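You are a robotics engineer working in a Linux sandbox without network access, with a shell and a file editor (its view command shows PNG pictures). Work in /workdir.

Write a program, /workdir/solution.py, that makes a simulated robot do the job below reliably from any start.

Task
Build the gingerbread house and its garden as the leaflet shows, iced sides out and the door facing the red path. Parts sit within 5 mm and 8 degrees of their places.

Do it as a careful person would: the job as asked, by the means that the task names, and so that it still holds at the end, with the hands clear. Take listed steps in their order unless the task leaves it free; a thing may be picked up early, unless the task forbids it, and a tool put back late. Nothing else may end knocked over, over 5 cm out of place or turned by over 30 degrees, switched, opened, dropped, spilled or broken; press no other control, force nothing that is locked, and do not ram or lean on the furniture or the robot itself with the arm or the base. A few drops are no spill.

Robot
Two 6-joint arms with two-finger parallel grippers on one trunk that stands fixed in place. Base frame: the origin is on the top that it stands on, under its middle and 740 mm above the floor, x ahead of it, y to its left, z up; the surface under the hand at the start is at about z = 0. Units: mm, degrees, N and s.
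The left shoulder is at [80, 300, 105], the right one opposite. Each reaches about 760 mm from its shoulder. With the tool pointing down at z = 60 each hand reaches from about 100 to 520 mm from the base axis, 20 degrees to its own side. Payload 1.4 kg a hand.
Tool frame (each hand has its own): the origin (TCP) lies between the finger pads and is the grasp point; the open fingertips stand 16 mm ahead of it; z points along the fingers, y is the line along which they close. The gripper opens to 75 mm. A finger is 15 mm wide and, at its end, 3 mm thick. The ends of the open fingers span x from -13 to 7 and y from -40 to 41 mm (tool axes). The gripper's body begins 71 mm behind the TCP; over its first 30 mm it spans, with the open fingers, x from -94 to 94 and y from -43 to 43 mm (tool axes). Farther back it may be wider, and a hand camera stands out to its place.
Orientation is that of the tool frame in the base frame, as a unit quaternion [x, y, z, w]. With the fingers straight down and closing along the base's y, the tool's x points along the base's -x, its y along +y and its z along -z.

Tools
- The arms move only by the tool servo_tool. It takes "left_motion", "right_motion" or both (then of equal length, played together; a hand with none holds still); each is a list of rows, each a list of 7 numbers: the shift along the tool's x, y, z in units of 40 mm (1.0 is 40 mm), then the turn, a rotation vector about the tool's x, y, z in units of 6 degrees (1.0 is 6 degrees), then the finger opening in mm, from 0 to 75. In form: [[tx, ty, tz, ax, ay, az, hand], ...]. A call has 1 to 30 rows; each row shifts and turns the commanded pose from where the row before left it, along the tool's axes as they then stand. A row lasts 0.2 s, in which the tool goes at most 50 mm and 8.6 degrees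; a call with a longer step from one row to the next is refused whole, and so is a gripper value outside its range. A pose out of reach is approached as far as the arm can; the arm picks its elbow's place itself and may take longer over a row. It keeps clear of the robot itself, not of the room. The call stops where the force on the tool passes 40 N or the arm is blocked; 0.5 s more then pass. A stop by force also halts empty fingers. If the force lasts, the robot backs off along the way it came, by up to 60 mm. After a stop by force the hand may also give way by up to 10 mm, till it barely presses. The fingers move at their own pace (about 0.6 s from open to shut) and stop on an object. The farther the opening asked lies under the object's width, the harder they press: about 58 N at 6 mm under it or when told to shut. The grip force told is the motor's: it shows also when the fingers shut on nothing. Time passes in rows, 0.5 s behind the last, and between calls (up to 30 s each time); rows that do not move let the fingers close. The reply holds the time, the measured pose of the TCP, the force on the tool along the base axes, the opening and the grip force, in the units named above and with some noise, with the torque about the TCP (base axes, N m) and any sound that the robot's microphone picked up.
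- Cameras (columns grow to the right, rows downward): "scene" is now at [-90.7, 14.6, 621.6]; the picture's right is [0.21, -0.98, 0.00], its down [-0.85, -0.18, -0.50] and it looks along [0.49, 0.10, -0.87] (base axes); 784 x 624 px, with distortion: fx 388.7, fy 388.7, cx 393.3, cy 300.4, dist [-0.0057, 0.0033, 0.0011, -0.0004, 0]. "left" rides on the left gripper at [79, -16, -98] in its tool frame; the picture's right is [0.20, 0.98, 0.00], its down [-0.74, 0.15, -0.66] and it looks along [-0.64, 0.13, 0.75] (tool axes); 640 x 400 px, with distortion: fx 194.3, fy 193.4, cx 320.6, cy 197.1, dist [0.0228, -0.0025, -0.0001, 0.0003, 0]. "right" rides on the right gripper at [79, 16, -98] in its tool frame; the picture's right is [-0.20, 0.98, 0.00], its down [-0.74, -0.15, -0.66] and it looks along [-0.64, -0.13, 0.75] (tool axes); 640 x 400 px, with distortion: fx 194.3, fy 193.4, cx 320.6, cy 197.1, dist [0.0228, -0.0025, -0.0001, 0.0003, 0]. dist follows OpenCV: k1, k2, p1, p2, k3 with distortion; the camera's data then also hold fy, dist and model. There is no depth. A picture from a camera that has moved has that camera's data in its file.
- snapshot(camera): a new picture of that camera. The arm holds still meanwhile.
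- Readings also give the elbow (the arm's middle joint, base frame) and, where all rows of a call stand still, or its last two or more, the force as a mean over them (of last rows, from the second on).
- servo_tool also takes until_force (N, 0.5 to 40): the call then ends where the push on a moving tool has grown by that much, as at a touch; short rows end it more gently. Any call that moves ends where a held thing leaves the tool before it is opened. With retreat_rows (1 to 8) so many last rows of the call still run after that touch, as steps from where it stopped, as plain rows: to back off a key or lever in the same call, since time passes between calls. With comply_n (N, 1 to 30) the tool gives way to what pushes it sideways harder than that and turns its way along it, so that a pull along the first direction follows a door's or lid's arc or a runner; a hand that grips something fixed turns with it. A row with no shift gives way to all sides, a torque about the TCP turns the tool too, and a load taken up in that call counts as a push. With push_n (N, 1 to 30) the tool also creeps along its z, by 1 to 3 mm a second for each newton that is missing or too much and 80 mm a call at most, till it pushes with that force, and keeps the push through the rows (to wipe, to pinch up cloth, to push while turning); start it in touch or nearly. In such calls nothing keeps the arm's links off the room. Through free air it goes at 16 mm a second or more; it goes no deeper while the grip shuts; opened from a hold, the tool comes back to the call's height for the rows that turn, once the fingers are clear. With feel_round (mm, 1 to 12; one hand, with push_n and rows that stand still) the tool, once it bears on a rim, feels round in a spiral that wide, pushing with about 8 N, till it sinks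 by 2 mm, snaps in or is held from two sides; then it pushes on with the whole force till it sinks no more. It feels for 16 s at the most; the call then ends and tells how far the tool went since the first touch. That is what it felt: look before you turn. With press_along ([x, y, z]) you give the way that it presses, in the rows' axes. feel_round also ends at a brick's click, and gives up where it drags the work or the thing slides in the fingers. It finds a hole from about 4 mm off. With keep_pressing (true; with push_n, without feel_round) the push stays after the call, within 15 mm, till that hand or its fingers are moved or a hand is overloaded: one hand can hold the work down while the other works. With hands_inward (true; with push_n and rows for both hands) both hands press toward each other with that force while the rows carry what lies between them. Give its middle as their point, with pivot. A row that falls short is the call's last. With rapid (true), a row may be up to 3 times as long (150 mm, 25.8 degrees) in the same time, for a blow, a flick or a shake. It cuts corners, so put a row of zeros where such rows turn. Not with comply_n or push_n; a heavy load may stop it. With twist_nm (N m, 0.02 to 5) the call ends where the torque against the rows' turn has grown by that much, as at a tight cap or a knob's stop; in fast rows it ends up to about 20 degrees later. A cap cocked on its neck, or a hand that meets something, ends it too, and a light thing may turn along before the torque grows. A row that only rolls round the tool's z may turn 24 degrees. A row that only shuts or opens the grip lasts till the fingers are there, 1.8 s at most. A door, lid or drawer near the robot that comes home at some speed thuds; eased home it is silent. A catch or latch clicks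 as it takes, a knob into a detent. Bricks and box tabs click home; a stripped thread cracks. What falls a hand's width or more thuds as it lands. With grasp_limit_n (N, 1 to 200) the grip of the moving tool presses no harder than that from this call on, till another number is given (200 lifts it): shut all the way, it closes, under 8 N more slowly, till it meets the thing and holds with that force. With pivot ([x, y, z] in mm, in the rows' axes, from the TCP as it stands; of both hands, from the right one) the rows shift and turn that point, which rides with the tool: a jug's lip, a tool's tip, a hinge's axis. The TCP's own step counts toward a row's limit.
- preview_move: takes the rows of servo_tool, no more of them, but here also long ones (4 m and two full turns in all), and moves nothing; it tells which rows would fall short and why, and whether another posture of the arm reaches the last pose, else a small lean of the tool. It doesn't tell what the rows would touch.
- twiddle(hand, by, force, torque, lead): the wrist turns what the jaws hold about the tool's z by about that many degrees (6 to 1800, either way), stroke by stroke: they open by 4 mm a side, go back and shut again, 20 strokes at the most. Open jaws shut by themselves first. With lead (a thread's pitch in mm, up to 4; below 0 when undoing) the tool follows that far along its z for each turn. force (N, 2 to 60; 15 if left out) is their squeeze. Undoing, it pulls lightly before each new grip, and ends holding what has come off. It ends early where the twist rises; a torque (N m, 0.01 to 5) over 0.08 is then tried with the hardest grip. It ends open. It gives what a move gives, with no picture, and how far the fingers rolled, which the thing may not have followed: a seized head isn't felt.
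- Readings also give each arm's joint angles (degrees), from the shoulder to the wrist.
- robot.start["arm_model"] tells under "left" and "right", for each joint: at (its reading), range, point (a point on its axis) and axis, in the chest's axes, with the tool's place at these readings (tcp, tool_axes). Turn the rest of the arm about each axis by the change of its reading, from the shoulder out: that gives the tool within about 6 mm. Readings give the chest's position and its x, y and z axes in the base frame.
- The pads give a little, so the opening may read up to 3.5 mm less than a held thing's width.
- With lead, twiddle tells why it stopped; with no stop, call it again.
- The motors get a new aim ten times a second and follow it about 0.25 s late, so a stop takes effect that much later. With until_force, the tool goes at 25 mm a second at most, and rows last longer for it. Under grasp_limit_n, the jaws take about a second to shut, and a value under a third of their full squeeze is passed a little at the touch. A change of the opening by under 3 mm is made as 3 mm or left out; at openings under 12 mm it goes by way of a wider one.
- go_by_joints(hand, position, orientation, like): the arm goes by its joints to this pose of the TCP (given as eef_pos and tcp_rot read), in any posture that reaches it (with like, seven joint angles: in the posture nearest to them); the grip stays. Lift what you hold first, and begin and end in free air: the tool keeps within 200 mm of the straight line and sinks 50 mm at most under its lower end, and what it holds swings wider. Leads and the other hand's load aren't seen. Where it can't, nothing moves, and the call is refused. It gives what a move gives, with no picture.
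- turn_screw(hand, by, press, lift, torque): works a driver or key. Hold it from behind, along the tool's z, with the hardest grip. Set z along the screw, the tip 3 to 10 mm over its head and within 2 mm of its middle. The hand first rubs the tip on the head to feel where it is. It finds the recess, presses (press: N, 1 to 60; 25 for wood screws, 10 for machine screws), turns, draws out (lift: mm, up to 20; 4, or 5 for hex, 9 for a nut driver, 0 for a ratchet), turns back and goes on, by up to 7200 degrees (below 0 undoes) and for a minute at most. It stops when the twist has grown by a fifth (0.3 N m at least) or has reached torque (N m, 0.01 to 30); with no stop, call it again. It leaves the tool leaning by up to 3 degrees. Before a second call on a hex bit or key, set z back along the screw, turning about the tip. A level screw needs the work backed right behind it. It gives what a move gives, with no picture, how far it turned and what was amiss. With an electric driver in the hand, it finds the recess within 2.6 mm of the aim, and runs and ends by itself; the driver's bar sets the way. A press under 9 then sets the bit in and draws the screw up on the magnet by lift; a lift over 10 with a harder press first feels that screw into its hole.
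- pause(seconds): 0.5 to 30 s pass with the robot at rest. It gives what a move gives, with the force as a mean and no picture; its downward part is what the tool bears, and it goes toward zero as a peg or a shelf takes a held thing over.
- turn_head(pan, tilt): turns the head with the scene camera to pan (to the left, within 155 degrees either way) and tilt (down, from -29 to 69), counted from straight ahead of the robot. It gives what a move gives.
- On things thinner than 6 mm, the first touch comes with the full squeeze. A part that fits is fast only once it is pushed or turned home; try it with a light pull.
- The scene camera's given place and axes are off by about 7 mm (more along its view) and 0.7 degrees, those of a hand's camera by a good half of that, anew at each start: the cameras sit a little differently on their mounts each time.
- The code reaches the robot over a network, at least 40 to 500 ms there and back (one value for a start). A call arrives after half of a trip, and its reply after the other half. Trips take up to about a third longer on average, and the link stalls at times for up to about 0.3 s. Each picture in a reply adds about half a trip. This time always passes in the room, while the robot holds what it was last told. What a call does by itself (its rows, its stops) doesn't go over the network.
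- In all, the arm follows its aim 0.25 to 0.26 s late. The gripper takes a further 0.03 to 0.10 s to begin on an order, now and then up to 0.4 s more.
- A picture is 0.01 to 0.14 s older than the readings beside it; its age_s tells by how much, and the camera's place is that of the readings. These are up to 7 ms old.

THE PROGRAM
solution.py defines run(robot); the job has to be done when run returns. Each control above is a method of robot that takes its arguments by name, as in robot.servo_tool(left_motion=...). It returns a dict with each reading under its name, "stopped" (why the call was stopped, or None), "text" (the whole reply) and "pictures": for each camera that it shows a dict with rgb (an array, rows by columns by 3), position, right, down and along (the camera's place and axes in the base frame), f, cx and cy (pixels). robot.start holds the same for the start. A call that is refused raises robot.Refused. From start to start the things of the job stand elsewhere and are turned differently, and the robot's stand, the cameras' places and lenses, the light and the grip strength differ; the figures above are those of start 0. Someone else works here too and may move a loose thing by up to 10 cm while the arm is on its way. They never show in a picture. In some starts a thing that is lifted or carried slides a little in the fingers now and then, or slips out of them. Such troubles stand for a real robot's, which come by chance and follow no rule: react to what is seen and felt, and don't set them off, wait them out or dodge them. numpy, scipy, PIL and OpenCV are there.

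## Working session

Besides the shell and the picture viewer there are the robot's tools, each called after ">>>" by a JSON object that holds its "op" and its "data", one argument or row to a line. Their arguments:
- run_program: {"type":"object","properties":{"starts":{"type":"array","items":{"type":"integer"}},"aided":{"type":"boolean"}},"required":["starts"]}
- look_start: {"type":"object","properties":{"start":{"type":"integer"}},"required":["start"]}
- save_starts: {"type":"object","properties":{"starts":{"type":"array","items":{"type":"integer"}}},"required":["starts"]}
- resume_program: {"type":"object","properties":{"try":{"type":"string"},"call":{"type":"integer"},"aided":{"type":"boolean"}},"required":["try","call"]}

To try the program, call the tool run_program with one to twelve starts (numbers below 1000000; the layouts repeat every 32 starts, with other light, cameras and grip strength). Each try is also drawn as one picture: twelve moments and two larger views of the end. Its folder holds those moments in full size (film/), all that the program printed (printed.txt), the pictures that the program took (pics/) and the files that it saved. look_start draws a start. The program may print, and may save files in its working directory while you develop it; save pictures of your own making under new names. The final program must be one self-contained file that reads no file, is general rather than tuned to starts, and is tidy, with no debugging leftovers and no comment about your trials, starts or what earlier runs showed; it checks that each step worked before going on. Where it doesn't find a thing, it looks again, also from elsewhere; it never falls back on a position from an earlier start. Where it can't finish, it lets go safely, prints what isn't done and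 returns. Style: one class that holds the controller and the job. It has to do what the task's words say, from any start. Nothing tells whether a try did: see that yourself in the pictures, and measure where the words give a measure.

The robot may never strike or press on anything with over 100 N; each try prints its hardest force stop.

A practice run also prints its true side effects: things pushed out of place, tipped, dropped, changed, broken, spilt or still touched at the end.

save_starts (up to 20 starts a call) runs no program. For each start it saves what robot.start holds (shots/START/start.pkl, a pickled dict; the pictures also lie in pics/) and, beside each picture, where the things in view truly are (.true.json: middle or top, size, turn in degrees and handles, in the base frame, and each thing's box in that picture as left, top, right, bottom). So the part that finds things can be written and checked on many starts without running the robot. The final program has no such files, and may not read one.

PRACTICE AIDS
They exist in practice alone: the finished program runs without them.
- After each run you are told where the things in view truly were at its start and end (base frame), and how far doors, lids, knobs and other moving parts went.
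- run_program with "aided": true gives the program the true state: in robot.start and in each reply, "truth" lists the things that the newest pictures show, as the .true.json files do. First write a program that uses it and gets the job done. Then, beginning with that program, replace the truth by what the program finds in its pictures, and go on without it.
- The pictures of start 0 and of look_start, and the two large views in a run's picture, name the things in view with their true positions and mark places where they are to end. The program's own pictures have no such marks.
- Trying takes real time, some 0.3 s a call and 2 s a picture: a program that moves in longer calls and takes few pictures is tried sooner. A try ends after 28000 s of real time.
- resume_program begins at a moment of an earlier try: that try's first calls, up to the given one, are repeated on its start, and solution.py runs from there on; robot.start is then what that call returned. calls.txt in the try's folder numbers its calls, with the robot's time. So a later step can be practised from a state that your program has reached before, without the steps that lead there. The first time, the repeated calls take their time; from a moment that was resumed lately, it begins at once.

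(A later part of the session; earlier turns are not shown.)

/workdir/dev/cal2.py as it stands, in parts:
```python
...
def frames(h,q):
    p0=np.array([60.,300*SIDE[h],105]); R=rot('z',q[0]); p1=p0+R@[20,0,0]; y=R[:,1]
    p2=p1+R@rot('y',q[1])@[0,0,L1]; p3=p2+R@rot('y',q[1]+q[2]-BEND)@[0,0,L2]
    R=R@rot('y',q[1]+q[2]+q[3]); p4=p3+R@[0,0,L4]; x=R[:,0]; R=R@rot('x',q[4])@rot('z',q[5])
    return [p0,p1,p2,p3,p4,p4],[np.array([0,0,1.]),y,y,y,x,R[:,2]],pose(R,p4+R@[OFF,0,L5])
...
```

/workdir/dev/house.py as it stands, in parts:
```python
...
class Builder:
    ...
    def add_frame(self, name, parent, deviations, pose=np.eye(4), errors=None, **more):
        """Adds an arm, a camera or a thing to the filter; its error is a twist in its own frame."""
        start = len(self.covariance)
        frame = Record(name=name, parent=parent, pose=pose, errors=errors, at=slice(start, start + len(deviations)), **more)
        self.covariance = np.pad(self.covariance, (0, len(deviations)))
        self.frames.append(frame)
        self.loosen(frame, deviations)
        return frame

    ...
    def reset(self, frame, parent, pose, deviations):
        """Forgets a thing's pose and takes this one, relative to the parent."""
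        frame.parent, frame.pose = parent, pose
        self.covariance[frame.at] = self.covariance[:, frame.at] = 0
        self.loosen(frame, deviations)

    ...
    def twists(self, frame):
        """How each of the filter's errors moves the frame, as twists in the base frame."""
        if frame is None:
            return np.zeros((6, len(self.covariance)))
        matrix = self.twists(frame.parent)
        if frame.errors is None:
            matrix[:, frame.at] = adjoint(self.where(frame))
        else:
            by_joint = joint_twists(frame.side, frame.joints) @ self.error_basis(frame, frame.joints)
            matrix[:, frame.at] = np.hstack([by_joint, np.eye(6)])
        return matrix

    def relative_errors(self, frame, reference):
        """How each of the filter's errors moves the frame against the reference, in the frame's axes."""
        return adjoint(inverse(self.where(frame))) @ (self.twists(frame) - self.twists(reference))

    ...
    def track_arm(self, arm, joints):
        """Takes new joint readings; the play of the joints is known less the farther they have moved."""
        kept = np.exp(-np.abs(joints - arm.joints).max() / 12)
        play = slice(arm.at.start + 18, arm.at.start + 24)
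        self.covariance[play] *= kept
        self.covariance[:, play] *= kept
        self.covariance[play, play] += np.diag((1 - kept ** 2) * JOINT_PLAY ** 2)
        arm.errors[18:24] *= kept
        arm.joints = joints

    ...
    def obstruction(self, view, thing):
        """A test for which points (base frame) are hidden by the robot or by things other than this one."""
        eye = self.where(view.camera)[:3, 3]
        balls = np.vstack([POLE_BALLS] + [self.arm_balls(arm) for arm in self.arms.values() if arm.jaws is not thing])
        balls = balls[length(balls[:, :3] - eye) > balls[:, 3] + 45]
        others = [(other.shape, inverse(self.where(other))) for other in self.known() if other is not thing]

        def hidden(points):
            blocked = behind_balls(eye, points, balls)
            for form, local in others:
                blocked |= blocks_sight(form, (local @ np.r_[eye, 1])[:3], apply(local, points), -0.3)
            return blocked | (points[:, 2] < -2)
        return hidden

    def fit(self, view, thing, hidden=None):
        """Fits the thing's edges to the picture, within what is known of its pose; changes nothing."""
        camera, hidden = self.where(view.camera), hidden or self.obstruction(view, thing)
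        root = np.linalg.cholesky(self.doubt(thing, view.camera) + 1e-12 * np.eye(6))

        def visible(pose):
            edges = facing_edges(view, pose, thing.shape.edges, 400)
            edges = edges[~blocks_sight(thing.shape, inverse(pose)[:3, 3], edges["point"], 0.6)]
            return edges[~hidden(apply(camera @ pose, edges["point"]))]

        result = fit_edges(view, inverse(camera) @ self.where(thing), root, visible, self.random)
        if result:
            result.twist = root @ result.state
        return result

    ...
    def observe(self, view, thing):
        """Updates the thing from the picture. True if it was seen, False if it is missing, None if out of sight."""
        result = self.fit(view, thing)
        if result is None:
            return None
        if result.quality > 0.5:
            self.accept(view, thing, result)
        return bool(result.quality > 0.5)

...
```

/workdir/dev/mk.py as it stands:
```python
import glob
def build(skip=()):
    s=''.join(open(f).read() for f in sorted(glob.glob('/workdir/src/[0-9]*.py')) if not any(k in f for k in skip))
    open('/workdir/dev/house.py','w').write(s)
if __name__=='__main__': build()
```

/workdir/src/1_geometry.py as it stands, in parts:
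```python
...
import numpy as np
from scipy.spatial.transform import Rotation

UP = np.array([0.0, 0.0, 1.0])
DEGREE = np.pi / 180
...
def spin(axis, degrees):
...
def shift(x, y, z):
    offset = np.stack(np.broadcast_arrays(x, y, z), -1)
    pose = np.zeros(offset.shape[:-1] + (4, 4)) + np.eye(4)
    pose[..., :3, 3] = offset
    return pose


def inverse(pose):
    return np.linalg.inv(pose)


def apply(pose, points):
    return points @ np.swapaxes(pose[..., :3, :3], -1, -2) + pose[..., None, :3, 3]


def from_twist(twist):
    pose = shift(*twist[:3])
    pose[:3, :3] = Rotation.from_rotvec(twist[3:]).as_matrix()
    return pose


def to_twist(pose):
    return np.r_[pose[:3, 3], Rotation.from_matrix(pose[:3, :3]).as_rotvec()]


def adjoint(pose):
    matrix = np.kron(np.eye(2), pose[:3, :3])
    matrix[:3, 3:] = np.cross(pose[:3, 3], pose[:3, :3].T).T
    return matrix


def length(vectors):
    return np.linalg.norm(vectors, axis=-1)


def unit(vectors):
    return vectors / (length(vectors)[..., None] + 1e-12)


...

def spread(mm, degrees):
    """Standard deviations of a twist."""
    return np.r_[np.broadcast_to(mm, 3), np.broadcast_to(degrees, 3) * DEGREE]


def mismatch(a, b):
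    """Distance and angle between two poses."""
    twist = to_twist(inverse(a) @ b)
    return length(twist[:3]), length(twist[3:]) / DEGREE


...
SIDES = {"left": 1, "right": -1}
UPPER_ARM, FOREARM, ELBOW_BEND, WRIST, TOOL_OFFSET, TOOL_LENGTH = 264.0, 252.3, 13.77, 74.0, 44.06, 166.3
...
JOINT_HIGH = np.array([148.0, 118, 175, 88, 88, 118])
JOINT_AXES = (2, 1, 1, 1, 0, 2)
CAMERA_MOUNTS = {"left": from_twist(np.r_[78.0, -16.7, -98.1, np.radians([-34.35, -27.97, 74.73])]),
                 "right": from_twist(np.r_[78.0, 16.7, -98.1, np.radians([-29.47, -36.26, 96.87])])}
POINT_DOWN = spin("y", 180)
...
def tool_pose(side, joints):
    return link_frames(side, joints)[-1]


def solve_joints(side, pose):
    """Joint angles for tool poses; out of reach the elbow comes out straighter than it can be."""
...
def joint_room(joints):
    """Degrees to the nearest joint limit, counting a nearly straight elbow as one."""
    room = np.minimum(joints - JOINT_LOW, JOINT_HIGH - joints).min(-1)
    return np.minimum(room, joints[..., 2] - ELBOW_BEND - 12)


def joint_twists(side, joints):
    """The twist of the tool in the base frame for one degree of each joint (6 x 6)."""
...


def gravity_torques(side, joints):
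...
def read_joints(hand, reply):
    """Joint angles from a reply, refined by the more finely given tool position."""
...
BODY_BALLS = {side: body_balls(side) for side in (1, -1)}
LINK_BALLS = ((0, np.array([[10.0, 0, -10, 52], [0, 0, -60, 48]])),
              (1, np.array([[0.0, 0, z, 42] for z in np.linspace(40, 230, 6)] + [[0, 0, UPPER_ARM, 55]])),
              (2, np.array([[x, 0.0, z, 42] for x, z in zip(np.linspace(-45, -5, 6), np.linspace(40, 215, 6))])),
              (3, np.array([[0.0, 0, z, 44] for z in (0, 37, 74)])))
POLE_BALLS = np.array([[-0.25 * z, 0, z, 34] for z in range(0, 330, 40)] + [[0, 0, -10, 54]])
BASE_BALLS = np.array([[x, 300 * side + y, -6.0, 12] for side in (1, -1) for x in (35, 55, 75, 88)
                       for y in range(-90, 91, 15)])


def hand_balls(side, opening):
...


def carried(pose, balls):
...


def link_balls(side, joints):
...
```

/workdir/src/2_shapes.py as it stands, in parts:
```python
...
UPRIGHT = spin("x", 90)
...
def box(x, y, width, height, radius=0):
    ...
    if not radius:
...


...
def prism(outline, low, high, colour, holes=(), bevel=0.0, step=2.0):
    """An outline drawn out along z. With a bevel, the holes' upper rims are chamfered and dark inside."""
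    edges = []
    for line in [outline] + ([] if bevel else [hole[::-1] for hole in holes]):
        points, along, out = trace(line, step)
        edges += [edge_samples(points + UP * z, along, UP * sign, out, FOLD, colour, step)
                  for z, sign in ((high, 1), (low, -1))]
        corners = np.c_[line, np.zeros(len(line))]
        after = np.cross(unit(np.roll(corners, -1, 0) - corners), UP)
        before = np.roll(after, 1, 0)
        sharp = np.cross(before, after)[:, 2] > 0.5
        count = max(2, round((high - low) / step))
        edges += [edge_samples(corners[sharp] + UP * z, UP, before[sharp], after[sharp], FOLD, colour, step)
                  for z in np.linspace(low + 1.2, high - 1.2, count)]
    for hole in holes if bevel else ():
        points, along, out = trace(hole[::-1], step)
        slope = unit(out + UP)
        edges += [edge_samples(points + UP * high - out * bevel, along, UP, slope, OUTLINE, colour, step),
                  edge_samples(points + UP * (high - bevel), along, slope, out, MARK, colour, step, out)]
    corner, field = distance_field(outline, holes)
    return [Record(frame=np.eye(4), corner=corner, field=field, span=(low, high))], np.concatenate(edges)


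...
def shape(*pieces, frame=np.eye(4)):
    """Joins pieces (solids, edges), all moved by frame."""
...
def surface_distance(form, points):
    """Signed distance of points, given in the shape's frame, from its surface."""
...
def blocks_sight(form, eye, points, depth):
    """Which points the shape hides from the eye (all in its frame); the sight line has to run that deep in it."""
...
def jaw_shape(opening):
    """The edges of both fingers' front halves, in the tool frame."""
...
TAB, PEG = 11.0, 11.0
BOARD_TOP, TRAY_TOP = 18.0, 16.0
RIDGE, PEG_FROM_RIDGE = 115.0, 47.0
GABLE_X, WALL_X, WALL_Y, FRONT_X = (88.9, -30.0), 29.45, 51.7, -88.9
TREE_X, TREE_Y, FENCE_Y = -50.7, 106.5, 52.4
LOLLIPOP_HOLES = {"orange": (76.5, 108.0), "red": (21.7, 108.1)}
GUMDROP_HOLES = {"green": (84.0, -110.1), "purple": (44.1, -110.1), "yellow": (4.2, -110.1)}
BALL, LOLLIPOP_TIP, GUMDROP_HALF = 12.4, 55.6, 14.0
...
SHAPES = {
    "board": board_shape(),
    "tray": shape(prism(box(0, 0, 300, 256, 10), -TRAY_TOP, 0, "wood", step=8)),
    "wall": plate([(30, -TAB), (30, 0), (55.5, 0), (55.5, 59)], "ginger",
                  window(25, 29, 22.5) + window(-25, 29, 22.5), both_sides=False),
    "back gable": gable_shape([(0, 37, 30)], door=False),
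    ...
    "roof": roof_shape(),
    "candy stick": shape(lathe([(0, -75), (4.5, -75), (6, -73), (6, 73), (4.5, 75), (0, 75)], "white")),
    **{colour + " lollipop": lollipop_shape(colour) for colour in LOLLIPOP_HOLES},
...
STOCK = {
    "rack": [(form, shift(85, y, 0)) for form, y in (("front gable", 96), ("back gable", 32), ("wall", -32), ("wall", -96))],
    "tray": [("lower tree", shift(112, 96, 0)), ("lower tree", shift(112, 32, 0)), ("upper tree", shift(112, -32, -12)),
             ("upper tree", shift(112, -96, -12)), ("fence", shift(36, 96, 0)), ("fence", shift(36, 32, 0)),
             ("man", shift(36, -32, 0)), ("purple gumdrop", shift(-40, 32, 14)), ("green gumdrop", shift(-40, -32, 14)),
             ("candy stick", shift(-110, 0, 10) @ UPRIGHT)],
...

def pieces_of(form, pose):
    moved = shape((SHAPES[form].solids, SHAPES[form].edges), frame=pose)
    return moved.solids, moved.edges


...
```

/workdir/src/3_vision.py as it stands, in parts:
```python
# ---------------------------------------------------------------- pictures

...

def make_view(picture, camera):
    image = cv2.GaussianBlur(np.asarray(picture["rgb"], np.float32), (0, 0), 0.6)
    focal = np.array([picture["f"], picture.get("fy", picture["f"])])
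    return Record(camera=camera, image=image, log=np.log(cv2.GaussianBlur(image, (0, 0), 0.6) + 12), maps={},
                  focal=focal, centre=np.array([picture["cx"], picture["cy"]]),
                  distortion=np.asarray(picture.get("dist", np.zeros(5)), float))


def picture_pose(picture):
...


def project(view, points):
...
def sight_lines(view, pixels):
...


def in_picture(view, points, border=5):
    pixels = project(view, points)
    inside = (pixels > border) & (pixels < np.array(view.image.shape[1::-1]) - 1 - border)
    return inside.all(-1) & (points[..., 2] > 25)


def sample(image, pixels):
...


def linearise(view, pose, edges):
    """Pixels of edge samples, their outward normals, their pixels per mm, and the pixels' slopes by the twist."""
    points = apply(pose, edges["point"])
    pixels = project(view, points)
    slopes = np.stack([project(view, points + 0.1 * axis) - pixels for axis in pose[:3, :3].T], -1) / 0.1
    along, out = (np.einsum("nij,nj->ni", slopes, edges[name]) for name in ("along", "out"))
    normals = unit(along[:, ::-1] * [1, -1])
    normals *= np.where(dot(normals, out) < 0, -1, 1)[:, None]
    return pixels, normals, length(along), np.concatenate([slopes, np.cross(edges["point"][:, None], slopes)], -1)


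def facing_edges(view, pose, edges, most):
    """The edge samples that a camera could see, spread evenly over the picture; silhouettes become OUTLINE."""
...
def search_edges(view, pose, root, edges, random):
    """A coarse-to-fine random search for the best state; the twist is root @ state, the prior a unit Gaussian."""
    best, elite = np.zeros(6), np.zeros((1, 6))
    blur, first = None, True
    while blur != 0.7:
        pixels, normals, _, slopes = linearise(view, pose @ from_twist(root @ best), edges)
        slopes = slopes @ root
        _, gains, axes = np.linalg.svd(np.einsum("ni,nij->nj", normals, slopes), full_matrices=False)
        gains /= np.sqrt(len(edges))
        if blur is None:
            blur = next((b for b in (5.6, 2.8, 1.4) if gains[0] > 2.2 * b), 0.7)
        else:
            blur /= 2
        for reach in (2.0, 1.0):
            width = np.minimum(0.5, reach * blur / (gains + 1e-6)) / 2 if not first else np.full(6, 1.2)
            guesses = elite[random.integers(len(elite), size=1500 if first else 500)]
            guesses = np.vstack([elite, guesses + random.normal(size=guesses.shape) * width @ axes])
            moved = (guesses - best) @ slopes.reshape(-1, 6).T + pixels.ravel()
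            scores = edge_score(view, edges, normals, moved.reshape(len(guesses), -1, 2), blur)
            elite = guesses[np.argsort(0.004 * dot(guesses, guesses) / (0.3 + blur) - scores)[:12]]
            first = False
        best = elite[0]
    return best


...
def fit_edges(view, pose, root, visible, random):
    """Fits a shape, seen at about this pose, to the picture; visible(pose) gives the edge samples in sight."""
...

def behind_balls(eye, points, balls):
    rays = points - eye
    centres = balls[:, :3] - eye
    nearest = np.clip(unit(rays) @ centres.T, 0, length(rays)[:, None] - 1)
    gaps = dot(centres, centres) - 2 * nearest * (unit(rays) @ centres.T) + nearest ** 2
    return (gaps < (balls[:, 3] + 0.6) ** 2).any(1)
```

View /workdir/pics/a.png

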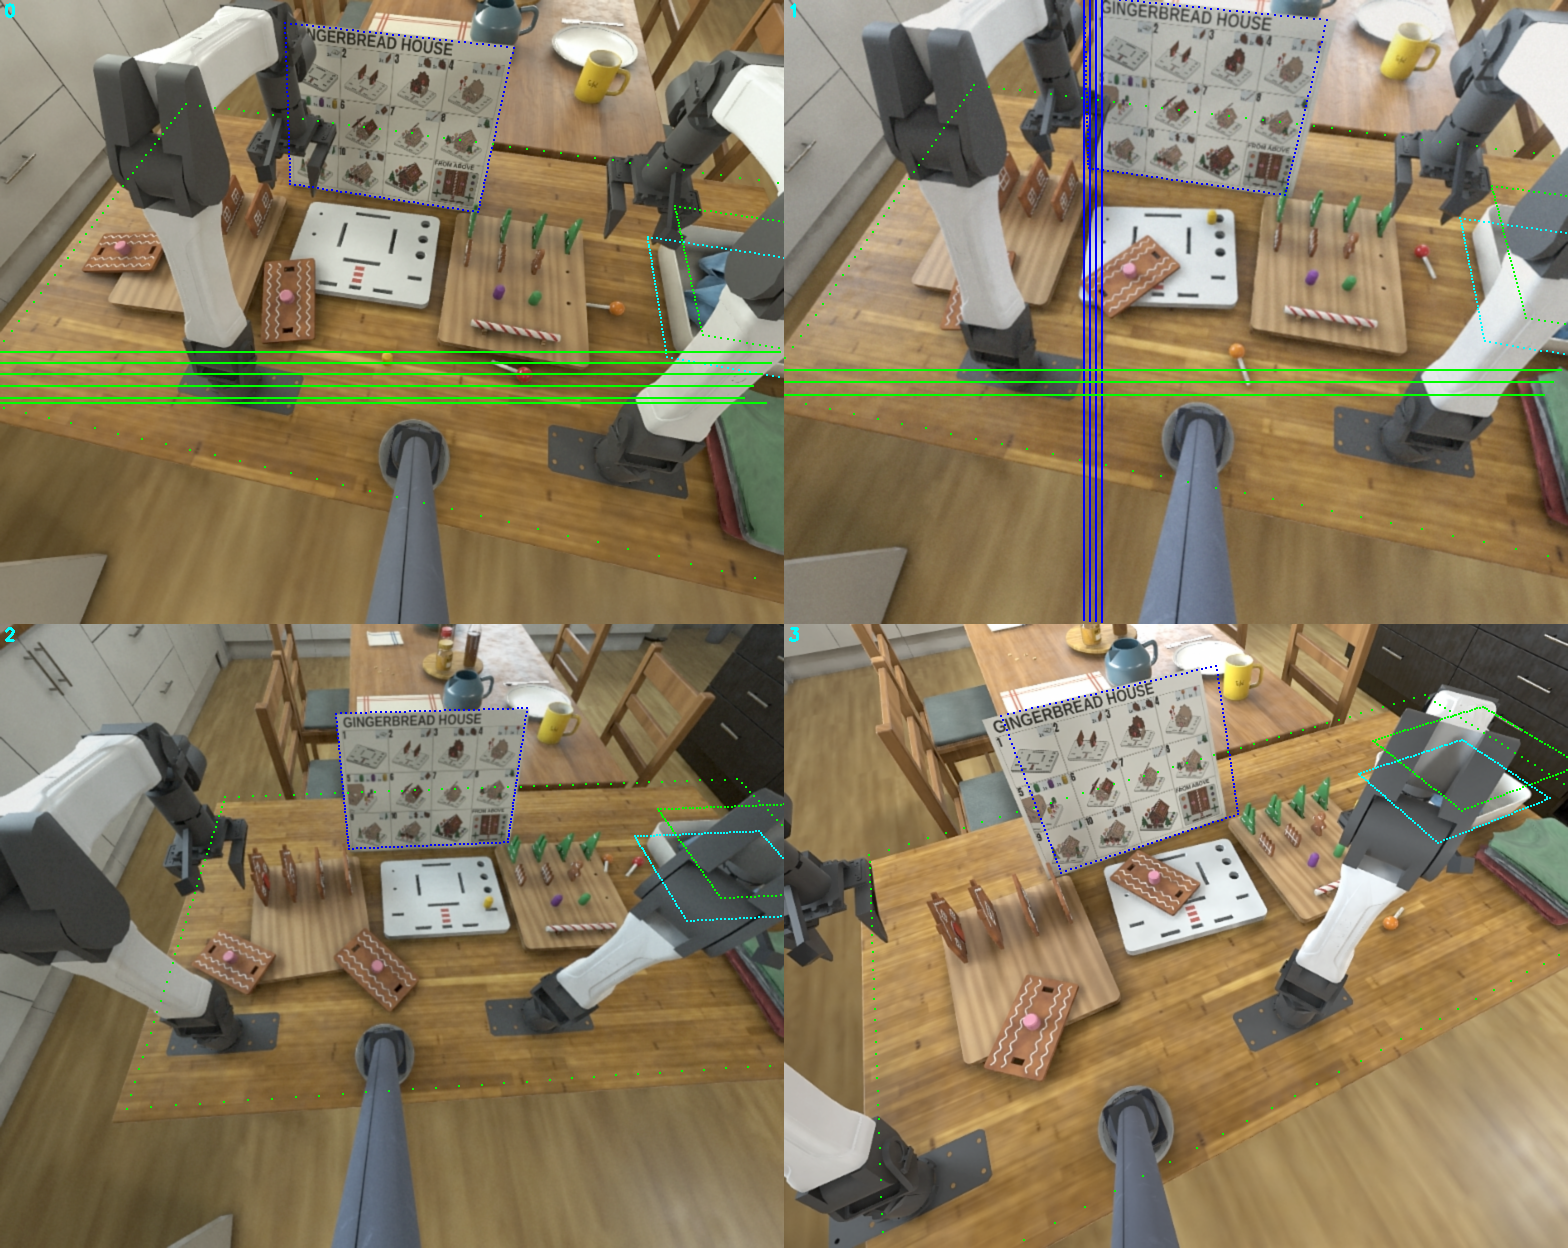

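```bash
cd /workdir; python - <<'E'
p='src/1_geometry.py'; s=open(p).read()
s=s.replace('''def spread(mm, degrees):
    """Standard deviations of a twist."""
    return np.r_[np.broadcast_to(mm, 3), np.broadcast_to(degrees, 3) * DEGREE]
''','''def spread(mm, degrees):
    """The covariance of a twist with these standard deviations."""
    return np.diag(np.r_[np.broadcast_to(mm, 3), np.broadcast_to(degrees, 3) * DEGREE] ** 2)


def turned(covariance, pose):
    """A twist's covariance in the axes of a frame that has this pose."""
    mapping = adjoint(inverse(pose))
    return mapping @ covariance @ mapping.T
''')
s=s.replace('''BASE_BALLS = np.array([[x, 300 * side + y, -6.0, 12] for side in (1, -1) for x in (35, 55, 75, 88)
                       for y in range(-90, 91, 15)])
''','''BASE_BALLS = np.array([[x, 300 * side + y, -6.0, 12] for side in (1, -1) for x in (35, 55, 75, 88)
                       for y in range(-90, 91, 15)] + [[60, 300 * side, z, 54] for side in (1, -1) for z in (35, 90)])
''')
s=s.replace('''LINK_BALLS = ((0, np.array([[10.0, 0, -10, 52], [0, 0, -60, 48]])),
              (1, np.array([[0.0, 0, z, 42] for z in np.linspace(40, 230, 6)] + [[0, 0, UPPER_ARM, 55]])),''','''LINK_BALLS = ((1, np.array([[0.0, 0, z, 42] for z in np.linspace(40, 230, 6)] + [[0, 0, UPPER_ARM, 55]])),''')
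s=s.replace("from scipy.spatial.transform import Rotation","from scipy.sparse.csgraph import dijkstra\nfrom scipy.spatial.distance import cdist\nfrom scipy.spatial.transform import Rotation")
open(p,'w').write(s)
p='src/2_shapes.py'; s=open(p).read()
s=s.replace('''    "candy stick": shape(''','''    "leaflet": shape(prism([(0, 0), (300, 0), (300, 275), (158, 275)], -240, 240, "white", step=30), frame=UPRIGHT),
    "basket": shape(prism(box(0, 0, 280, 360), 0, 85, "white", step=30)),
    "cloths": shape(prism(box(0, 0, 260, 300), 0, 55, "white", step=30)),
    "candy stick": shape(''')
s=s.replace('''

def pieces_of(''','''# What stands around the work, in the frame of the garden's tray.
SURROUNDINGS = {"leaflet": shift(168, 295, -TRAY_TOP), "basket": shift(40, -440, -TRAY_TOP),
                "cloths": shift(-235, -430, -TRAY_TOP)}


def pieces_of(''')
s=s.replace('''    edges = []
    for line in [outline] + (''','''    outline, edges = np.asarray(outline, float), []
    for line in [outline] + (''')
open(p,'w').write(s)
p='src/3_vision.py'; s=open(p).read()
s=s.replace('''def behind_balls(''','''# Log ratios of red to green and of green to blue, in white light.
TINTS = {"yellow": (0.23, 1.15), "orange": (0.56, 0.84), "red": (1.08, 0.04), "pink": (0.43, -0.13),
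         "green": (-0.6, 0.56), "purple": (0.56, -0.66), "ginger": (0.48, 0.38), "table": (0.3, 0.54),
         "knot": (0.36, 0.7), "tray": (0.24, 0.34), "white": (0, 0), "cream": (0.14, 0.14)}


def blobs(view, tint):
    """Middles and areas, in pixels, of the patches of that tint."""
    if "tints" not in view.maps:
        ratios = -np.diff(np.log(view.image / view.camera.white + 0.05), axis=-1)
        view.maps["tints"] = cdist(ratios.reshape(-1, 2) * [1.6, 1], np.array(list(TINTS.values())) * [1.6, 1]).argmin(1)
    mask = (view.maps["tints"] == list(TINTS).index(tint)).reshape(view.image.shape[:2]).astype(np.uint8)
    mask = cv2.morphologyEx(cv2.morphologyEx(mask, cv2.MORPH_OPEN, np.ones((2, 2))), cv2.MORPH_CLOSE, np.ones((5, 5)))
    _, _, stats, middles = cv2.connectedComponentsWithStats(mask)
    return middles[1:], stats[1:, cv2.CC_STAT_AREA]


def behind_balls(''')
open(p,'w').write(s)
E
cat > src/4_parts.py <<'E'
# ---------------------------------------------------------------- the parts: how they are held, lie and fit

FLIPS = spin("z", [0, 180])
SPINS = spin("z", np.arange(0, 360, 15))
GRIP_FORCE = 15.0


def grasps(spot, turns, depth, width, pinch, cost=0.0):
    """Tool poses in the part's frame. The pads meet the part at the spot, that far along the tool's z, and bring
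    the pinch points (given from the spot) into the middle between them."""
    return [Record(pose=shift(*spot) @ turn @ flip @ POINT_DOWN @ shift(1, 0, -depth), width=width, cost=cost,
                   pinch=np.add(spot, pinch)) for turn in turns for flip in FLIPS]


def tilts(low, high, step=10):
    return spin("y", np.arange(low, high + 1, step))


def kind(form, holds, turns, rests, tint, patch):
    """Turns leave the part looking the same. Rests are its poses on a flat top, below its patch (mm2) of that tint."""
    def fits(grasp):
        balls = carried(grasp.pose, hand_balls(1, grasp.width + 3))
        return (surface_distance(SHAPES[form], balls[:, :3]) > balls[:, 3]).all()
    return Record(grasps=list(filter(fits, holds)), turns=turns, rests=rests, tint=tint, patch=patch)


def plate_kind(form, heights, tint, patch):
    faces = [(10, 0, 0), (-10, 0, 0), (0, 0, 10)]
    holds = [grasp for rank, z in enumerate(heights) for grasp in grasps((0, 0, z), tilts(-60, 60, 5), 8, 6, faces, rank / 2)]
    middle = 0.55 * SHAPES[form].low[2] + 0.45 * SHAPES[form].high[2]
    rests = shift(0, 0, 3) @ spin("x", [90, -90]) @ shift(0, 0, -middle)
    return kind(form, holds, FLIPS[:1] if "wall" in form or "gable" in form else FLIPS, rests, tint, patch)


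def lollipop_kind(colour):
    holds = [grasp for slant in (0, 20, -20, 40, -40)
             for grasp in grasps((0, 0, 0), spin("x", slant) @ tilts(0, 130), 7, 2 * BALL, [(0, 0, 0)], abs(slant) / 20)]
    return kind(colour + " lollipop", holds, SPINS, [shift(0, 0, BALL) @ spin("y", 80)], colour, 480)


def gumdrop_kind(colour):
    axis = [(0, 0, -5), (0, 0, 5)]
    holds = [grasp for z, depth, cost in ((3, 9, 0), (3, 11, 0.3), (5, 11.5, 0.8), (5, 13, 2))
             for grasp in grasps((0, 0, z), tilts(0, 130), depth, 17, axis, cost)]
    holds += grasps((0, 0, 0), [UPRIGHT], 11, 2 * GUMDROP_HALF, [(0, 0, 0)], 3)
    rests = [shift(0, 0, GUMDROP_HALF), shift(0, 0, 8.5) @ spin("y", 90)]
    return kind(colour + " gumdrop", holds, SPINS, rests, colour, 380)


def roof_kind():
    holds = [grasp for tilt, depth in ((0, 9), (15, 10), (-15, 10), (30, 11), (-30, 11))
             for grasp in grasps((0, 0, 11), SPINS[:12] @ spin("y", tilt), depth, 22, [(0, 0, -6), (0, 0, 6)], abs(tilt) / 30)]
    return kind("roof", holds, FLIPS, [shift(0, 0, 6)], "pink", 560)


def stick_kind():
    holds = grasps((0, 0, 0), tilts(45, 135, 5), 12.5, 12, [(0, 0, -8), (0, 0, 8)])
    turns = np.concatenate([SPINS, spin("x", 180) @ SPINS])
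    return kind("candy stick", holds, turns, [shift(0, 0, 6) @ spin("y", 90)], "red", 100)


KINDS = {
    "wall": plate_kind("wall", (44,), "ginger", 6000),
    "back gable": plate_kind("back gable", (94, 82), "ginger", 9000),
    "front gable": plate_kind("front gable", (94, 82), "ginger", 8000),
    "lower tree": plate_kind("lower tree", (32, 44), "green", 2000),
    "upper tree": plate_kind("upper tree", (50, 62), "green", 2000),
    "fence": plate_kind("fence", (19,), "ginger", 1400),
    "man": plate_kind("man", (30, 42), "ginger", 1400),
    "roof": roof_kind(),
    "candy stick": stick_kind(),
    **{colour + " lollipop": lollipop_kind(colour) for colour in LOLLIPOP_HOLES},
    **{colour + " gumdrop": gumdrop_kind(colour) for colour in GUMDROP_HOLES},
}
LOOSE = ["roof", "roof", "red lollipop", "orange lollipop", "yellow gumdrop"]
HOLE_DEPTH = 11.0


def station(parent, pose, depth=0.0, way=UP, aside=(0, 0, 0), **more):
    """A place for a part. It comes out along the way, is free after that depth, and then also moves aside."""
    fields = dict(parent=parent, pose=pose, depth=depth, way=np.asarray(way, float), aside=np.asarray(aside, float),
                  anchors=(), toll=0.0, part=None)
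    return Record(**{**fields, **more})


def leaflet_seats(board):
    """The parts' places on the board, in the leaflet's order. Anchors are points on the parts that carry a seat."""
    seats = {}

    def add(name, form, pose, depth=TAB, **more):
        seats[name] = station(board, pose, depth, name=name, form=form, **more)

    for hand, side in SIDES.items():
        add(hand + " wall", "wall", shift(WALL_X, side * WALL_Y, 0) @ spin("z", 90 + 90 * side))
    for name, x, side in zip(("back gable", "front gable"), GABLE_X, (1, -1)):
        add(name, name, shift(x, 0, 0) @ spin("z", 90 * side), aside=(0.6 * side, 0, 0))
    for colour, (x, y) in LOLLIPOP_HOLES.items():
        add(colour + " lollipop", colour + " lollipop", shift(x, y, LOLLIPOP_TIP - HOLE_DEPTH), HOLE_DEPTH)
    for colour, (x, y) in GUMDROP_HOLES.items():
        add(colour + " gumdrop", colour + " gumdrop", shift(x, y, GUMDROP_HALF - HOLE_DEPTH), HOLE_DEPTH)
    gables = [seats["back gable"], seats["front gable"]]
    for hand, side in SIDES.items():
        slope = shift(WALL_X, 0, RIDGE) @ spin("x", -45 * side)
        add(hand + " roof panel", "roof", slope @ shift(0, side * PEG_FROM_RIDGE, 6) @ spin("z", 90), PEG,
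            way=slope[:3, 2], anchors=[(gable, (0, 0, 0.75 * RIDGE)) for gable in gables])
    add("candy stick", "candy stick", shift(WALL_X, 0, RIDGE + 8.5) @ spin("y", 90), 0,
        anchors=[(seats[hand + " roof panel"], (0, 0, 0)) for hand in SIDES])
    for hand, side in SIDES.items():
        add(hand + " lower tree half", "lower tree", shift(TREE_X, side * TREE_Y, 0) @ spin("z", 90))
    for hand, side in SIDES.items():
        add(hand + " upper tree half", "upper tree", shift(TREE_X, side * TREE_Y, 0), 58,
            anchors=[(seats[hand + " lower tree half"], (0, 0, 45))])
    add("gingerbread man", "man", shift(FRONT_X, 0, 0) @ spin("z", 90))
    for hand, side in SIDES.items():
        add(hand + " fence", "fence", shift(FRONT_X, side * FENCE_Y, 0) @ spin("z", 90))
    return list(seats.values())


# Whose empty seats a part may stand in while it is taken anew; by default those of its own form.
LODGINGS = {"wall": ("wall", "back gable", "front gable"), "back gable": ("front gable",), "man": ("fence",)}


E
cat > src/5_filter.py <<'E'
# ---------------------------------------------------------------- the controller and the job

# An arm's errors, per joint: offset, sag per N m, change over the range, play; then the twist of its foot.
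JOINT_PLAY = np.array([0.16, 0.07, 0.07, 0.12, 0.2, 0.15])
ARM_SPREAD = np.diag(np.r_[np.r_[[1.2, 1.2, 1.2, 2, 2, 3.5], [0.01, 0.1, 0.2, 0.8, 2, 2], [0.3] * 6, JOINT_PLAY] ** 2,
                           np.diag(spread(1.5, 0.2))])
JOINT_MIDDLE = np.array([0.0, 25, 75, 60, 0, 0])
FIT_FLOOR = spread(0.12, 0.15)
ON_TABLE = spread((1, 1, 0.02), (0.01, 0.01, 0.4))
IN_SLOT = spread((0.8, 0.7, 0.3), (1.0, 0.4, 0.9))
IN_JAWS = spread((1, 0.1, 1), (0.2, 1.6, 0.2))
SEEN_WELL = 0.52
ROW_UNITS = np.r_[[40.0] * 3, [6 * DEGREE] * 3]
DITHER = np.array([0.45, 1, -1, 0.9, 0.8, -0.6])
PARK = np.array([50.0, -20, 100, 70, 0, 0])


class Trouble(Exception):
    """A step did not work out as it should."""


class Builder:
    def __init__(self, robot):
        self.robot = robot
        self.random = np.random.default_rng(0)
        self.covariance = np.zeros((0, 0))
        self.frames, self.things, self.parts, self.arms = [], [], [], {}
        for hand, side in SIDES.items():
            joints = read_joints(hand, robot.start)
            arm = self.add_frame(hand, None, ARM_SPREAD, side=side, errors=np.zeros(len(ARM_SPREAD)), joints=joints,
                                 command=joints, opening=75.0, width=75.0, held=None, parked=False, trust=0.0)
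            arm.camera = self.add_frame(hand, arm, spread(2.8, 0.45), CAMERA_MOUNTS[hand], white=None)
            arm.jaws = self.add_frame("jaws", arm, spread(0.25, 0.4), slack=None)
            self.arms[hand] = arm
        self.head = self.add_frame("head", None, spread(1e-3, 1e-3))
        self.scene = self.add_frame("scene", self.head, spread((5, 5, 9), 0.7), white=None)
        self.board = self.add_thing("board", slack=9 * ON_TABLE)
        self.trays = {name: self.add_thing("full " + name, slack=9 * ON_TABLE) for name in STOCK}
        self.seats = leaflet_seats(self.board)
        self.surroundings = []

    # ------------------------------------------------------------ what is where

    def add_frame(self, name, parent, covariance, pose=np.eye(4), errors=None, **more):
        """Adds an arm, a camera or a thing to the filter; its error is a twist in its own frame."""
        start = len(self.covariance)
        frame = Record(name=name, parent=parent, pose=pose, errors=errors, at=slice(start, start + len(covariance)), **more)
        self.covariance = np.pad(self.covariance, (0, len(covariance)))
        self.frames.append(frame)
        self.loosen(frame, covariance)
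        return frame

    def add_thing(self, form, slack):
        """Slack is how far the thing may have slid when it is not quite where it was."""
        thing = self.add_frame(form, None, slack, shape=SHAPES[form], slack=slack, found=False)
        self.things.append(thing)
        return thing

    def loosen(self, frame, covariance):
        self.covariance[frame.at, frame.at] += covariance

    def reset(self, frame, parent, pose, covariance):
        """Forgets a thing's pose and takes this one, relative to the parent."""
        frame.parent, frame.pose = parent, pose
        self.covariance[frame.at] = self.covariance[:, frame.at] = 0
        self.loosen(frame, covariance)

    def remap(self, frame, mapping):
        self.covariance[frame.at] = mapping @ self.covariance
        self.covariance[:, frame.at] = self.covariance @ mapping.T

    def attach(self, frame, parent, turn=np.eye(4)):
        """Lets a thing move with another parent from now on; a turn of its symmetry may rename its axes."""
        world = self.where(frame) @ turn
        self.remap(frame, adjoint(inverse(world)) @ (self.twists(frame) - self.twists(parent)))
        frame.parent, frame.pose = parent, inverse(self.where(parent)) @ world

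    def error_basis(self, arm, joints):
        terms = (np.ones(6), gravity_torques(arm.side, joints), (joints - JOINT_MIDDLE) / 50, np.ones(6))
        return np.hstack([np.diag(term) for term in terms])

    def joint_error(self, arm, joints):
        return self.error_basis(arm, joints) @ arm.errors[:24]

    def arm_pose(self, arm, joints):
        return from_twist(arm.errors[24:]) @ tool_pose(arm.side, joints + self.joint_error(arm, joints))

    def aim(self, arm, pose):
        """The joint readings at which the tool truly has this pose."""
        joints = solve_joints(arm.side, inverse(from_twist(arm.errors[24:])) @ pose)
        return joints - self.joint_error(arm, joints - self.joint_error(arm, joints))

    def where(self, frame):
        if frame is None:
            return np.eye(4)
        if frame.errors is None:
            return self.where(frame.parent) @ frame.pose
        return self.arm_pose(frame, frame.joints)

    def twists(self, frame):
        """How each of the filter's errors moves the frame, as twists in the base frame."""
        if frame is None:
            return np.zeros((6, len(self.covariance)))
        matrix = self.twists(frame.parent)
        if frame.errors is None:
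            matrix[:, frame.at] = adjoint(self.where(frame))
        else:
            by_joint = joint_twists(frame.side, frame.joints) @ self.error_basis(frame, frame.joints)
            matrix[:, frame.at] = np.hstack([by_joint, np.eye(6)])
        return matrix

    def relative_errors(self, frame, reference):
        """How each of the filter's errors moves the frame against the reference, in the frame's axes."""
        return adjoint(inverse(self.where(frame))) @ (self.twists(frame) - self.twists(reference))

    def doubt(self, frame, reference):
        mapping = self.relative_errors(frame, reference)
        return mapping @ self.covariance @ mapping.T + 1e-12 * np.eye(6)

    def correct(self, frame, reference, twist, information):
        """Takes in that the frame is best estimated as off by this twist, with that much new information."""
        shared = self.covariance @ self.relative_errors(frame, reference).T
        prior = self.doubt(frame, reference)
        change = shared @ np.linalg.solve(prior, twist)
        self.covariance -= shared @ np.linalg.solve(np.eye(6) + information @ prior, information) @ shared.T
        self.covariance = (self.covariance + self.covariance.T) / 2
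        for other in self.frames:
            if other.errors is None:
                other.pose = other.pose @ from_twist(change[other.at])
            else:
                other.errors = other.errors + change[other.at]

    def constrain(self, frame, reference, slopes, errors, deviation):
        """Takes in that these errors, which change with the frame's twist by the slopes, are about zero."""
        information = slopes.T @ slopes / deviation ** 2
        total = np.linalg.inv(self.doubt(frame, reference)) + information
        self.correct(frame, reference, np.linalg.solve(total, -slopes.T @ errors / deviation ** 2), information)

    def track_arm(self, arm, joints):
        """Takes new joint readings; the play of the joints is known less the farther they have moved."""
        kept = np.exp(-np.abs(joints - arm.joints).max() / 12)
        play = slice(arm.at.start + 18, arm.at.start + 24)
        self.covariance[play] *= kept
        self.covariance[:, play] *= kept
        self.covariance[play, play] += np.diag((1 - kept ** 2) * JOINT_PLAY ** 2)
        arm.errors[18:24] *= kept
        arm.joints = joints

    def known(self):
        return [thing for thing in self.things if thing.found]

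    def middle(self, thing):
        return apply(self.where(thing), (thing.shape.low + thing.shape.high) / 2)[0]

    def ground(self, points):
        """The height of the table, board or tray under each point."""
        heights = np.zeros(points.shape[:-1])
        for top in [self.board, *self.trays.values()]:
            pose = self.where(top)
            over = (np.abs(apply(inverse(pose), points)[..., :2]) < top.shape.high[:2]).all(-1)
            heights[over] = pose[2, 3]
        return heights

    # ------------------------------------------------------------ seeing

    def take_view(self, camera):
        picture = self.robot.snapshot(camera=camera.name)["pictures"][camera.name]
        view = make_view(picture, camera)
        if camera is self.scene:
            self.head.pose = picture_pose(picture)
        else:
            arm = camera.parent
            self.track_arm(arm, solve_joints(arm.side, picture_pose(picture) @ inverse(CAMERA_MOUNTS[arm.name])))
            arm.jaws.shape = jaw_shape(arm.width)
            self.observe(view, arm.jaws)
        return view

    def arm_balls(self, arm):
        hand = carried(self.where(arm), hand_balls(arm.side, arm.width))
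        return np.vstack([hand, link_balls(arm.side, arm.joints)])

    def obstruction(self, view, thing):
        """A test for which points (base frame) are hidden by the robot or by things other than this one."""
        eye = self.where(view.camera)[:3, 3]
        balls = np.vstack([POLE_BALLS] + [self.arm_balls(arm) for arm in self.arms.values() if arm.jaws is not thing])
        balls = balls[length(balls[:, :3] - eye) > balls[:, 3] + 45]
        others = [(other.shape, inverse(self.where(other))) for other in self.known() if other is not thing]

        def hidden(points):
            blocked = behind_balls(eye, points, balls)
            for form, local in others:
                blocked |= blocks_sight(form, (local @ np.r_[eye, 1])[:3], apply(local, points), -0.3)
            return blocked | (points[:, 2] < -2)
        return hidden

    def edges_in_sight(self, view, thing):
        """A function from the thing's pose in the camera's frame to those of its edge samples that show."""
        camera, hidden = self.where(view.camera), self.obstruction(view, thing)

        def visible(pose):
            edges = facing_edges(view, pose, thing.shape.edges, 400)
            edges = edges[~blocks_sight(thing.shape, inverse(pose)[:3, 3], edges["point"], 0.6)]
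            return edges[~hidden(apply(camera @ pose, edges["point"]))]
        return visible

    def fit(self, view, thing, slack=0.0):
        """Fits the thing's edges to the picture, within what is known of its pose; changes nothing."""
        root = np.linalg.cholesky(self.doubt(thing, view.camera) + slack)
        pose = inverse(self.where(view.camera)) @ self.where(thing)
        result = fit_edges(view, pose, root, self.edges_in_sight(view, thing), self.random)
        if result:
            result.twist, result.slack = root @ result.state, slack
        return result

    def accept(self, view, thing, result):
        self.loosen(thing, result.slack)
        information = result.information @ np.linalg.inv(np.eye(6) + FIT_FLOOR @ result.information)
        self.correct(thing, view.camera, result.twist, information)
        if thing is self.board and view.camera.white is None:
            snow = np.c_[self.random.uniform(-100, 100, (400, 2)), np.zeros(400)]
            snow = apply(inverse(self.where(view.camera)) @ self.where(thing), snow)
            colours = sample(view.image, project(view, snow[in_picture(view, snow)])[None])[0]
            view.camera.white = np.median(colours[colours[:, 2] >= np.percentile(colours[:, 2], 70)], 0)

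    def observe(self, view, thing):
        """Updates the thing from the picture. True if it was seen, False if it is missing, None if out of sight."""
        result = self.fit(view, thing)
        if result is None:
            return None
        slid = thing.slack is not None and self.fit(view, thing, thing.slack)
        if slid and slid.evidence > result.evidence + 3 + 0.04 * len(result.edges):
            result = slid
        if result.quality > SEEN_WELL:
            self.accept(view, thing, result)
        return bool(result.quality > SEEN_WELL)

    def look(self, camera, *things):
        """Takes a picture and updates the things from it in turn; tells what was seen of the last."""
        view = self.take_view(camera)
        return [self.observe(view, thing) for thing in things if thing and thing.found][-1]

E
cat > src/6_find.py <<'E'
    # ------------------------------------------------------------ finding things

    def scan(self, view, thing, guesses, covariance, least):
        """Tries a missing thing at each guessed pose, and keeps the best fit if it has that much evidence."""
        before, best = self.where(thing), None
        for guess in guesses:
            self.reset(thing, None, guess, covariance)
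            result = self.fit(view, thing)
            if result and result.quality > SEEN_WELL and result.evidence > (best.evidence if best else least):
                best, best.guess = result, guess
        self.reset(thing, None, best.guess if best else before, covariance)
        if best:
            self.accept(view, thing, best)
            thing.found = True
        return thing.found

    def patches(self, view, part):
        """Places on the table, board or trays where the picture shows a patch of the part's tint and size."""
        camera, kind_ = self.where(view.camera), part.kind
        middles, areas = blobs(view, kind_.tint)
        middles, areas = middles[areas > 8], areas[areas > 8]
        if not len(areas):
            return []
        eye, rays = camera[:3, 3], sight_lines(view, middles) @ camera[:3, :3].T
        height = 16 if part.name == "roof" else kind_.rests[0][2, 3]
        depths = (height + BOARD_TOP - eye[2]) / np.minimum(rays[:, 2], -1e-3)
        ground = self.ground(eye + depths[:, None] * rays)
        depths = (height + ground - eye[2]) / np.minimum(rays[:, 2], -1e-3)
        spots = eye + depths[:, None] * rays
        misfit = np.abs(np.log(areas * (depths / view.focal[0]) ** 2 / length(rays) / kind_.patch))
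        free = self.clearance(np.c_[spots, np.zeros(len(spots))][:, None], self.obstacles(part, loose=False)) > 1
        good = (misfit < 1.1) & free & (spots[:, 0] > -30) & (spots[:, 0] < 740) & (np.abs(spots[:, 1]) < 900)
        good &= ~self.obstruction(view, part)(spots - height * UP + 3 * UP)
        return [np.r_[spots[k, :2], ground[k]] for k in np.argsort(misfit) if good[k]][:4]

    def spot(self, view, part, near=None):
        """Looks for a part that lies loose anywhere in the picture, or only near a point."""
        spots = [p for p in self.patches(view, part) if near is None or length(p - near) < 60]
        guesses = [shift(*p) @ turn @ rest for p in spots for rest in part.kind.rests for turn in SPINS[::2]]
        if self.scan(view, part, guesses, spread(5, 9), least=3):
            part.station, part.slack, part.looks = None, spread(3, 5), 0
        return part.found

    def viewpoints(self, arm, target, distances, count):
        """Joint readings, clear of everything, at which the hand's camera has the target ahead of the fingers."""
        def draw(low, high):
            return self.random.uniform(low, high, count)
        pan = np.degrees(np.arctan2(target[1] - 300 * arm.side, target[0] - 60))
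        turns = spin("z", pan + draw(-25, 25)) @ spin("y", draw(-50, 0)) @ spin("x", draw(-30, 30)) @ spin("z", draw(-100, 100))
        cameras = turns @ POINT_DOWN @ arm.camera.pose
        sights = unit(np.c_[draw(-0.4, 0.4), draw(-0.65, -0.2), np.ones(count)]) * draw(*distances)[:, None]
        cameras[:, :3, 3] = target - np.einsum("nij,nj->ni", cameras[:, :3, :3], sights)
        joints = solve_joints(arm.side, cameras @ inverse(arm.camera.pose)) - self.joint_error(arm, arm.joints)
        joints = joints[joint_room(joints) > 8][:250]
        return joints[self.arm_clearance(arm, joints) > 32] if len(joints) else joints

    def gain(self, arm, joints, thing):
        """How much a picture from these joint readings would tell about the thing."""
        now, arm.joints = arm.joints, joints
        view = Record(camera=arm.camera, **HAND_LENS)
        pose = inverse(self.where(arm.camera)) @ self.where(thing)
        edges, doubt = self.edges_in_sight(view, thing)(pose), self.doubt(thing, arm.camera)
        arm.joints = now
        _, normals, _, slopes = linearise(view, pose, edges)
        slopes = np.einsum("ni,nij->nj", normals, slopes) * min(1, 60 / (len(edges) + 1)) ** 0.5
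        return np.linalg.slogdet(np.eye(6) + 3 * slopes.T @ slopes @ doubt)[1] + 2 * np.log(len(edges) + 1)

    def face(self, arm, thing, distances=(130, 230)):
        """Moves the hand to where its camera learns most about the thing. False if it cannot get there."""
        self.make_room(arm)
        for widen in (1, 1.5, 2):
            choices = self.viewpoints(arm, self.middle(thing), np.multiply(distances, widen), 1500)[:24]
            if len(choices):
                merits = [self.gain(arm, q, thing) - np.abs(q - arm.joints).max() / 60 for q in choices]
                self.travel(arm, choices[np.argmax(merits)])
                return True
        return False

    def nearer_arm(self, point):
        return self.arms["left" if point[1] > 0 else "right"]

    def inspect(self, part):
        """Learns a loose part's pose from close by, or finds that it is not there."""
        arm = self.nearer_arm(self.middle(part))
        for _ in range(6):
            if not self.face(arm, part, (110, 190)):
                break
            view = self.take_view(arm.camera)
            if part.looks == 0 or not self.observe(view, part):
                part.found, near = False, self.middle(part)
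                if not self.spot(view, part, near):
                    raise Trouble(f"the {part.name} is not where it was seen")
            part.looks += 1
            if part.looks >= 3:
                break

    def search_views(self, near):
        """Pictures from the head, and then from both hands over the table, beginning near a point."""
        for arm in self.arms.values():
            self.park(arm)
        for y in sorted((-450, 0, 450), key=lambda y: abs(y - near[1])):
            self.turn_head((330, y))
            yield self.take_view(self.scene)
        board = self.where(self.board)[1, 3] if self.board.found else 0
        targets = [np.array([x, board + y, 0]) for x in (150, 370, 590) for y in range(-560, 561, 224)]
        for target in sorted(targets, key=lambda p: length(p - near)) if self.surroundings else ():
            arm = self.nearer_arm(target)
            self.make_room(arm)
            choices = self.viewpoints(arm, target, (230, 400), 3000)
            if len(choices):
                eyes = (tool_pose(arm.side, choices) @ arm.camera.pose)[:, :3, 3]
                self.travel(arm, choices[np.argmax(unit(eyes - target)[:, 2])])
                yield self.take_view(arm.camera)

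    def search(self, parts):
        """Looks around till these parts are found."""
        for view in self.search_views(self.middle(parts[0])):
            if view.camera.white is not None and all([part.found or self.spot(view, part) for part in parts]):
                return
        raise Trouble("cannot find the " + ", ".join(part.name for part in parts if not part.found))

    def turn_head(self, point):
        pan, tilt = np.degrees([np.arctan2(point[1], point[0] + 90), np.arctan2(620, np.hypot(point[0] + 90, point[1]))])
        self.read(self.robot.turn_head(pan=float(pan), tilt=float(np.clip(tilt, 40, 66))))

    def find_board_and_trays(self):
        for view in self.search_views(np.zeros(3)):
            guesses = [shift(335, y, BOARD_TOP) @ spin("z", yaw) for y in range(-360, 361, 60) for yaw in (-9, 9)]
            if not (self.board.found or self.scan(view, self.board, guesses, spread((28, 25, 0.3), (0.1, 0.1, 6)), 45)):
                continue
            for name, side in (("tray", -1), ("rack", 1)):
                guesses = [shift(x, self.where(self.board)[1, 3] + side * y, TRAY_TOP)
                           for x in (295, 330, 365) for y in range(250, 401, 30)]
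                if not self.trays[name].found:
                    self.scan(view, self.trays[name], guesses, spread((15, 12, 0.3), (0.1, 0.1, 5)), 30)
            if all(tray.found for tray in self.trays.values()):
                return
        raise Trouble("cannot find the board and both trays")

    def add_part(self, form):
        part = self.add_thing(form, slack=spread(3, 5))
        vars(part).update(kind=KINDS[form], station=None, looks=0)
        self.parts.append(part)
        return part

    def survey(self):
        """Finds everything, and learns the errors of arms and cameras from close views of the board and trays."""
        for arm in self.arms.values():
            self.glide(arm, shift(-15, 0, 45) @ self.where(arm) @ spin("y", 10))
        self.find_board_and_trays()
        for name, tray in self.trays.items():
            tray.shape = SHAPES["tray"]
            for form, pose in STOCK[name]:
                part = self.add_part(form)
                part.found, part.station, part.slack = True, station(tray, pose, TAB), 4 * IN_SLOT
                self.reset(part, tray, pose, 2 * IN_SLOT)
        self.surroundings = [(SHAPES[form], self.where(self.trays["tray"]) @ pose) for form, pose in SURROUNDINGS.items()]
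        loose = [self.add_part(form) for form in LOOSE]
        for view in itertools.islice(self.search_views(np.zeros(3)), 3):
            for part in loose:
                part.found or self.spot(view, part)
        for arm, name in zip(self.arms.values(), ("rack", "tray")):
            stock = [part for part in self.parts if part.parent is self.trays[name]]
            for thing in [self.board] * 4 + [stock[0], stock[3], stock[-1 if name == "rack" else 6]]:
                if self.face(arm, thing, (170, 260)):
                    self.look(arm.camera, *([thing] if thing is self.board else stock))
        if not all(part.found for part in loose):
            self.search([part for part in loose if not part.found])

E
cat > src/7_motion.py <<'E'
    # ------------------------------------------------------------ moving

    def read(self, reply):
        for hand, arm in self.arms.items():
            self.track_arm(arm, read_joints(hand, reply))
            arm.width = reply[hand + "_gripper_width"]

    def play(self, arm, path, **options):
        """Commands the joint angles of the path, one row each."""
        arm.parked = False
        for start in range(0, len(path), 30):
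            piece = path[start:start + 30]
            poses = tool_pose(arm.side, np.vstack([arm.command, piece]))
            rows = [[*map(float, to_twist(step) / ROW_UNITS), float(arm.opening)] for step in inverse(poses[:-1]) @ poses[1:]]
            reply = self.robot.servo_tool(**{arm.name + "_motion": rows}, **options)
            self.read(reply)
            arm.command = piece[-1]
            stop = reply["stopped"] or ("out of reach" in reply["text"] and "a pose was out of reach")
            if stop:
                arm.command, arm.trust = arm.joints, 0.0
            if arm.held and arm.width < 2.5:
                self.lose(arm)
            if stop:
                raise Trouble(f"the {arm.name} arm stopped: {stop}")

    def shaken(self, path, amplitudes):
        """The path with a dither that frees the joints from their friction."""
        return path + np.outer(amplitudes * (-1.0) ** np.arange(len(path)), DITHER)

    def settle(self, arm, lead=(), amplitude=1.7):
        """Plays the lead, and lets the arm come to rest where it is told to be. That also shows where the robot
        takes its command to be, which is otherwise only summed up from the rows."""
        goal = lead[-1] if len(lead) else arm.command
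        self.play(arm, np.array([*lead, *self.shaken(np.tile(goal, (9, 1)), np.linspace(amplitude, 0, 9))]))
        arm.command = arm.command + (1 - arm.trust) * (arm.joints - arm.command)
        arm.trust = 0.5

    def glide(self, arm, pose, step=7.0, amplitude=1.2, touching=False):
        """Takes the tool along a straight line to the pose, with a dither that dies away at the end."""
        start = self.arm_pose(arm, arm.command)
        twist = to_twist(inverse(start) @ pose)
        count = int(max(length(twist[:3]) / step, length(twist[3:]) / (2 * DEGREE))) + 1
        path = np.array([self.aim(arm, start @ from_twist(share * twist)) for share in np.arange(1, count + 1) / count])
        if joint_room(path).min() < 0.5:
            raise Trouble(f"the {arm.name} arm cannot reach that far")
        lead = self.shaken(path, np.full(count, amplitude))
        self.play(arm, np.vstack([lead, self.shaken(np.tile(path[-1], (6, 1)), np.linspace(amplitude, 0, 6) * (-1) ** count)]))

    def obstacles(self, *ignored, loose=True):
        held = [arm.held for arm in self.arms.values()]
        things = [thing for thing in self.known() if not any(thing is other for other in [*ignored, *held])]
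        return self.surroundings + [(thing.shape, self.where(thing)) for thing in things]

    def clearance(self, balls, obstacles, robot=np.vstack([POLE_BALLS, BASE_BALLS]), most=45.0):
        """The least gap, up to a limit, between each set of balls and the table, the obstacles and the robot."""
        centres, radii = balls[..., :3].reshape(-1, 3), balls[..., 3].ravel()
        gaps = np.minimum(centres[:, 2] - radii, most)
        low, high = centres - (radii + most)[:, None], centres + (radii + most)[:, None]
        floor, roof = low.min(0), high.max(0)
        for form, pose in obstacles:
            hull = apply(pose, form.hull)
            if (hull.min(0) < roof).all() and (hull.max(0) > floor).all():
                near = np.flatnonzero(((low < hull.max(0)) & (high > hull.min(0))).all(1))
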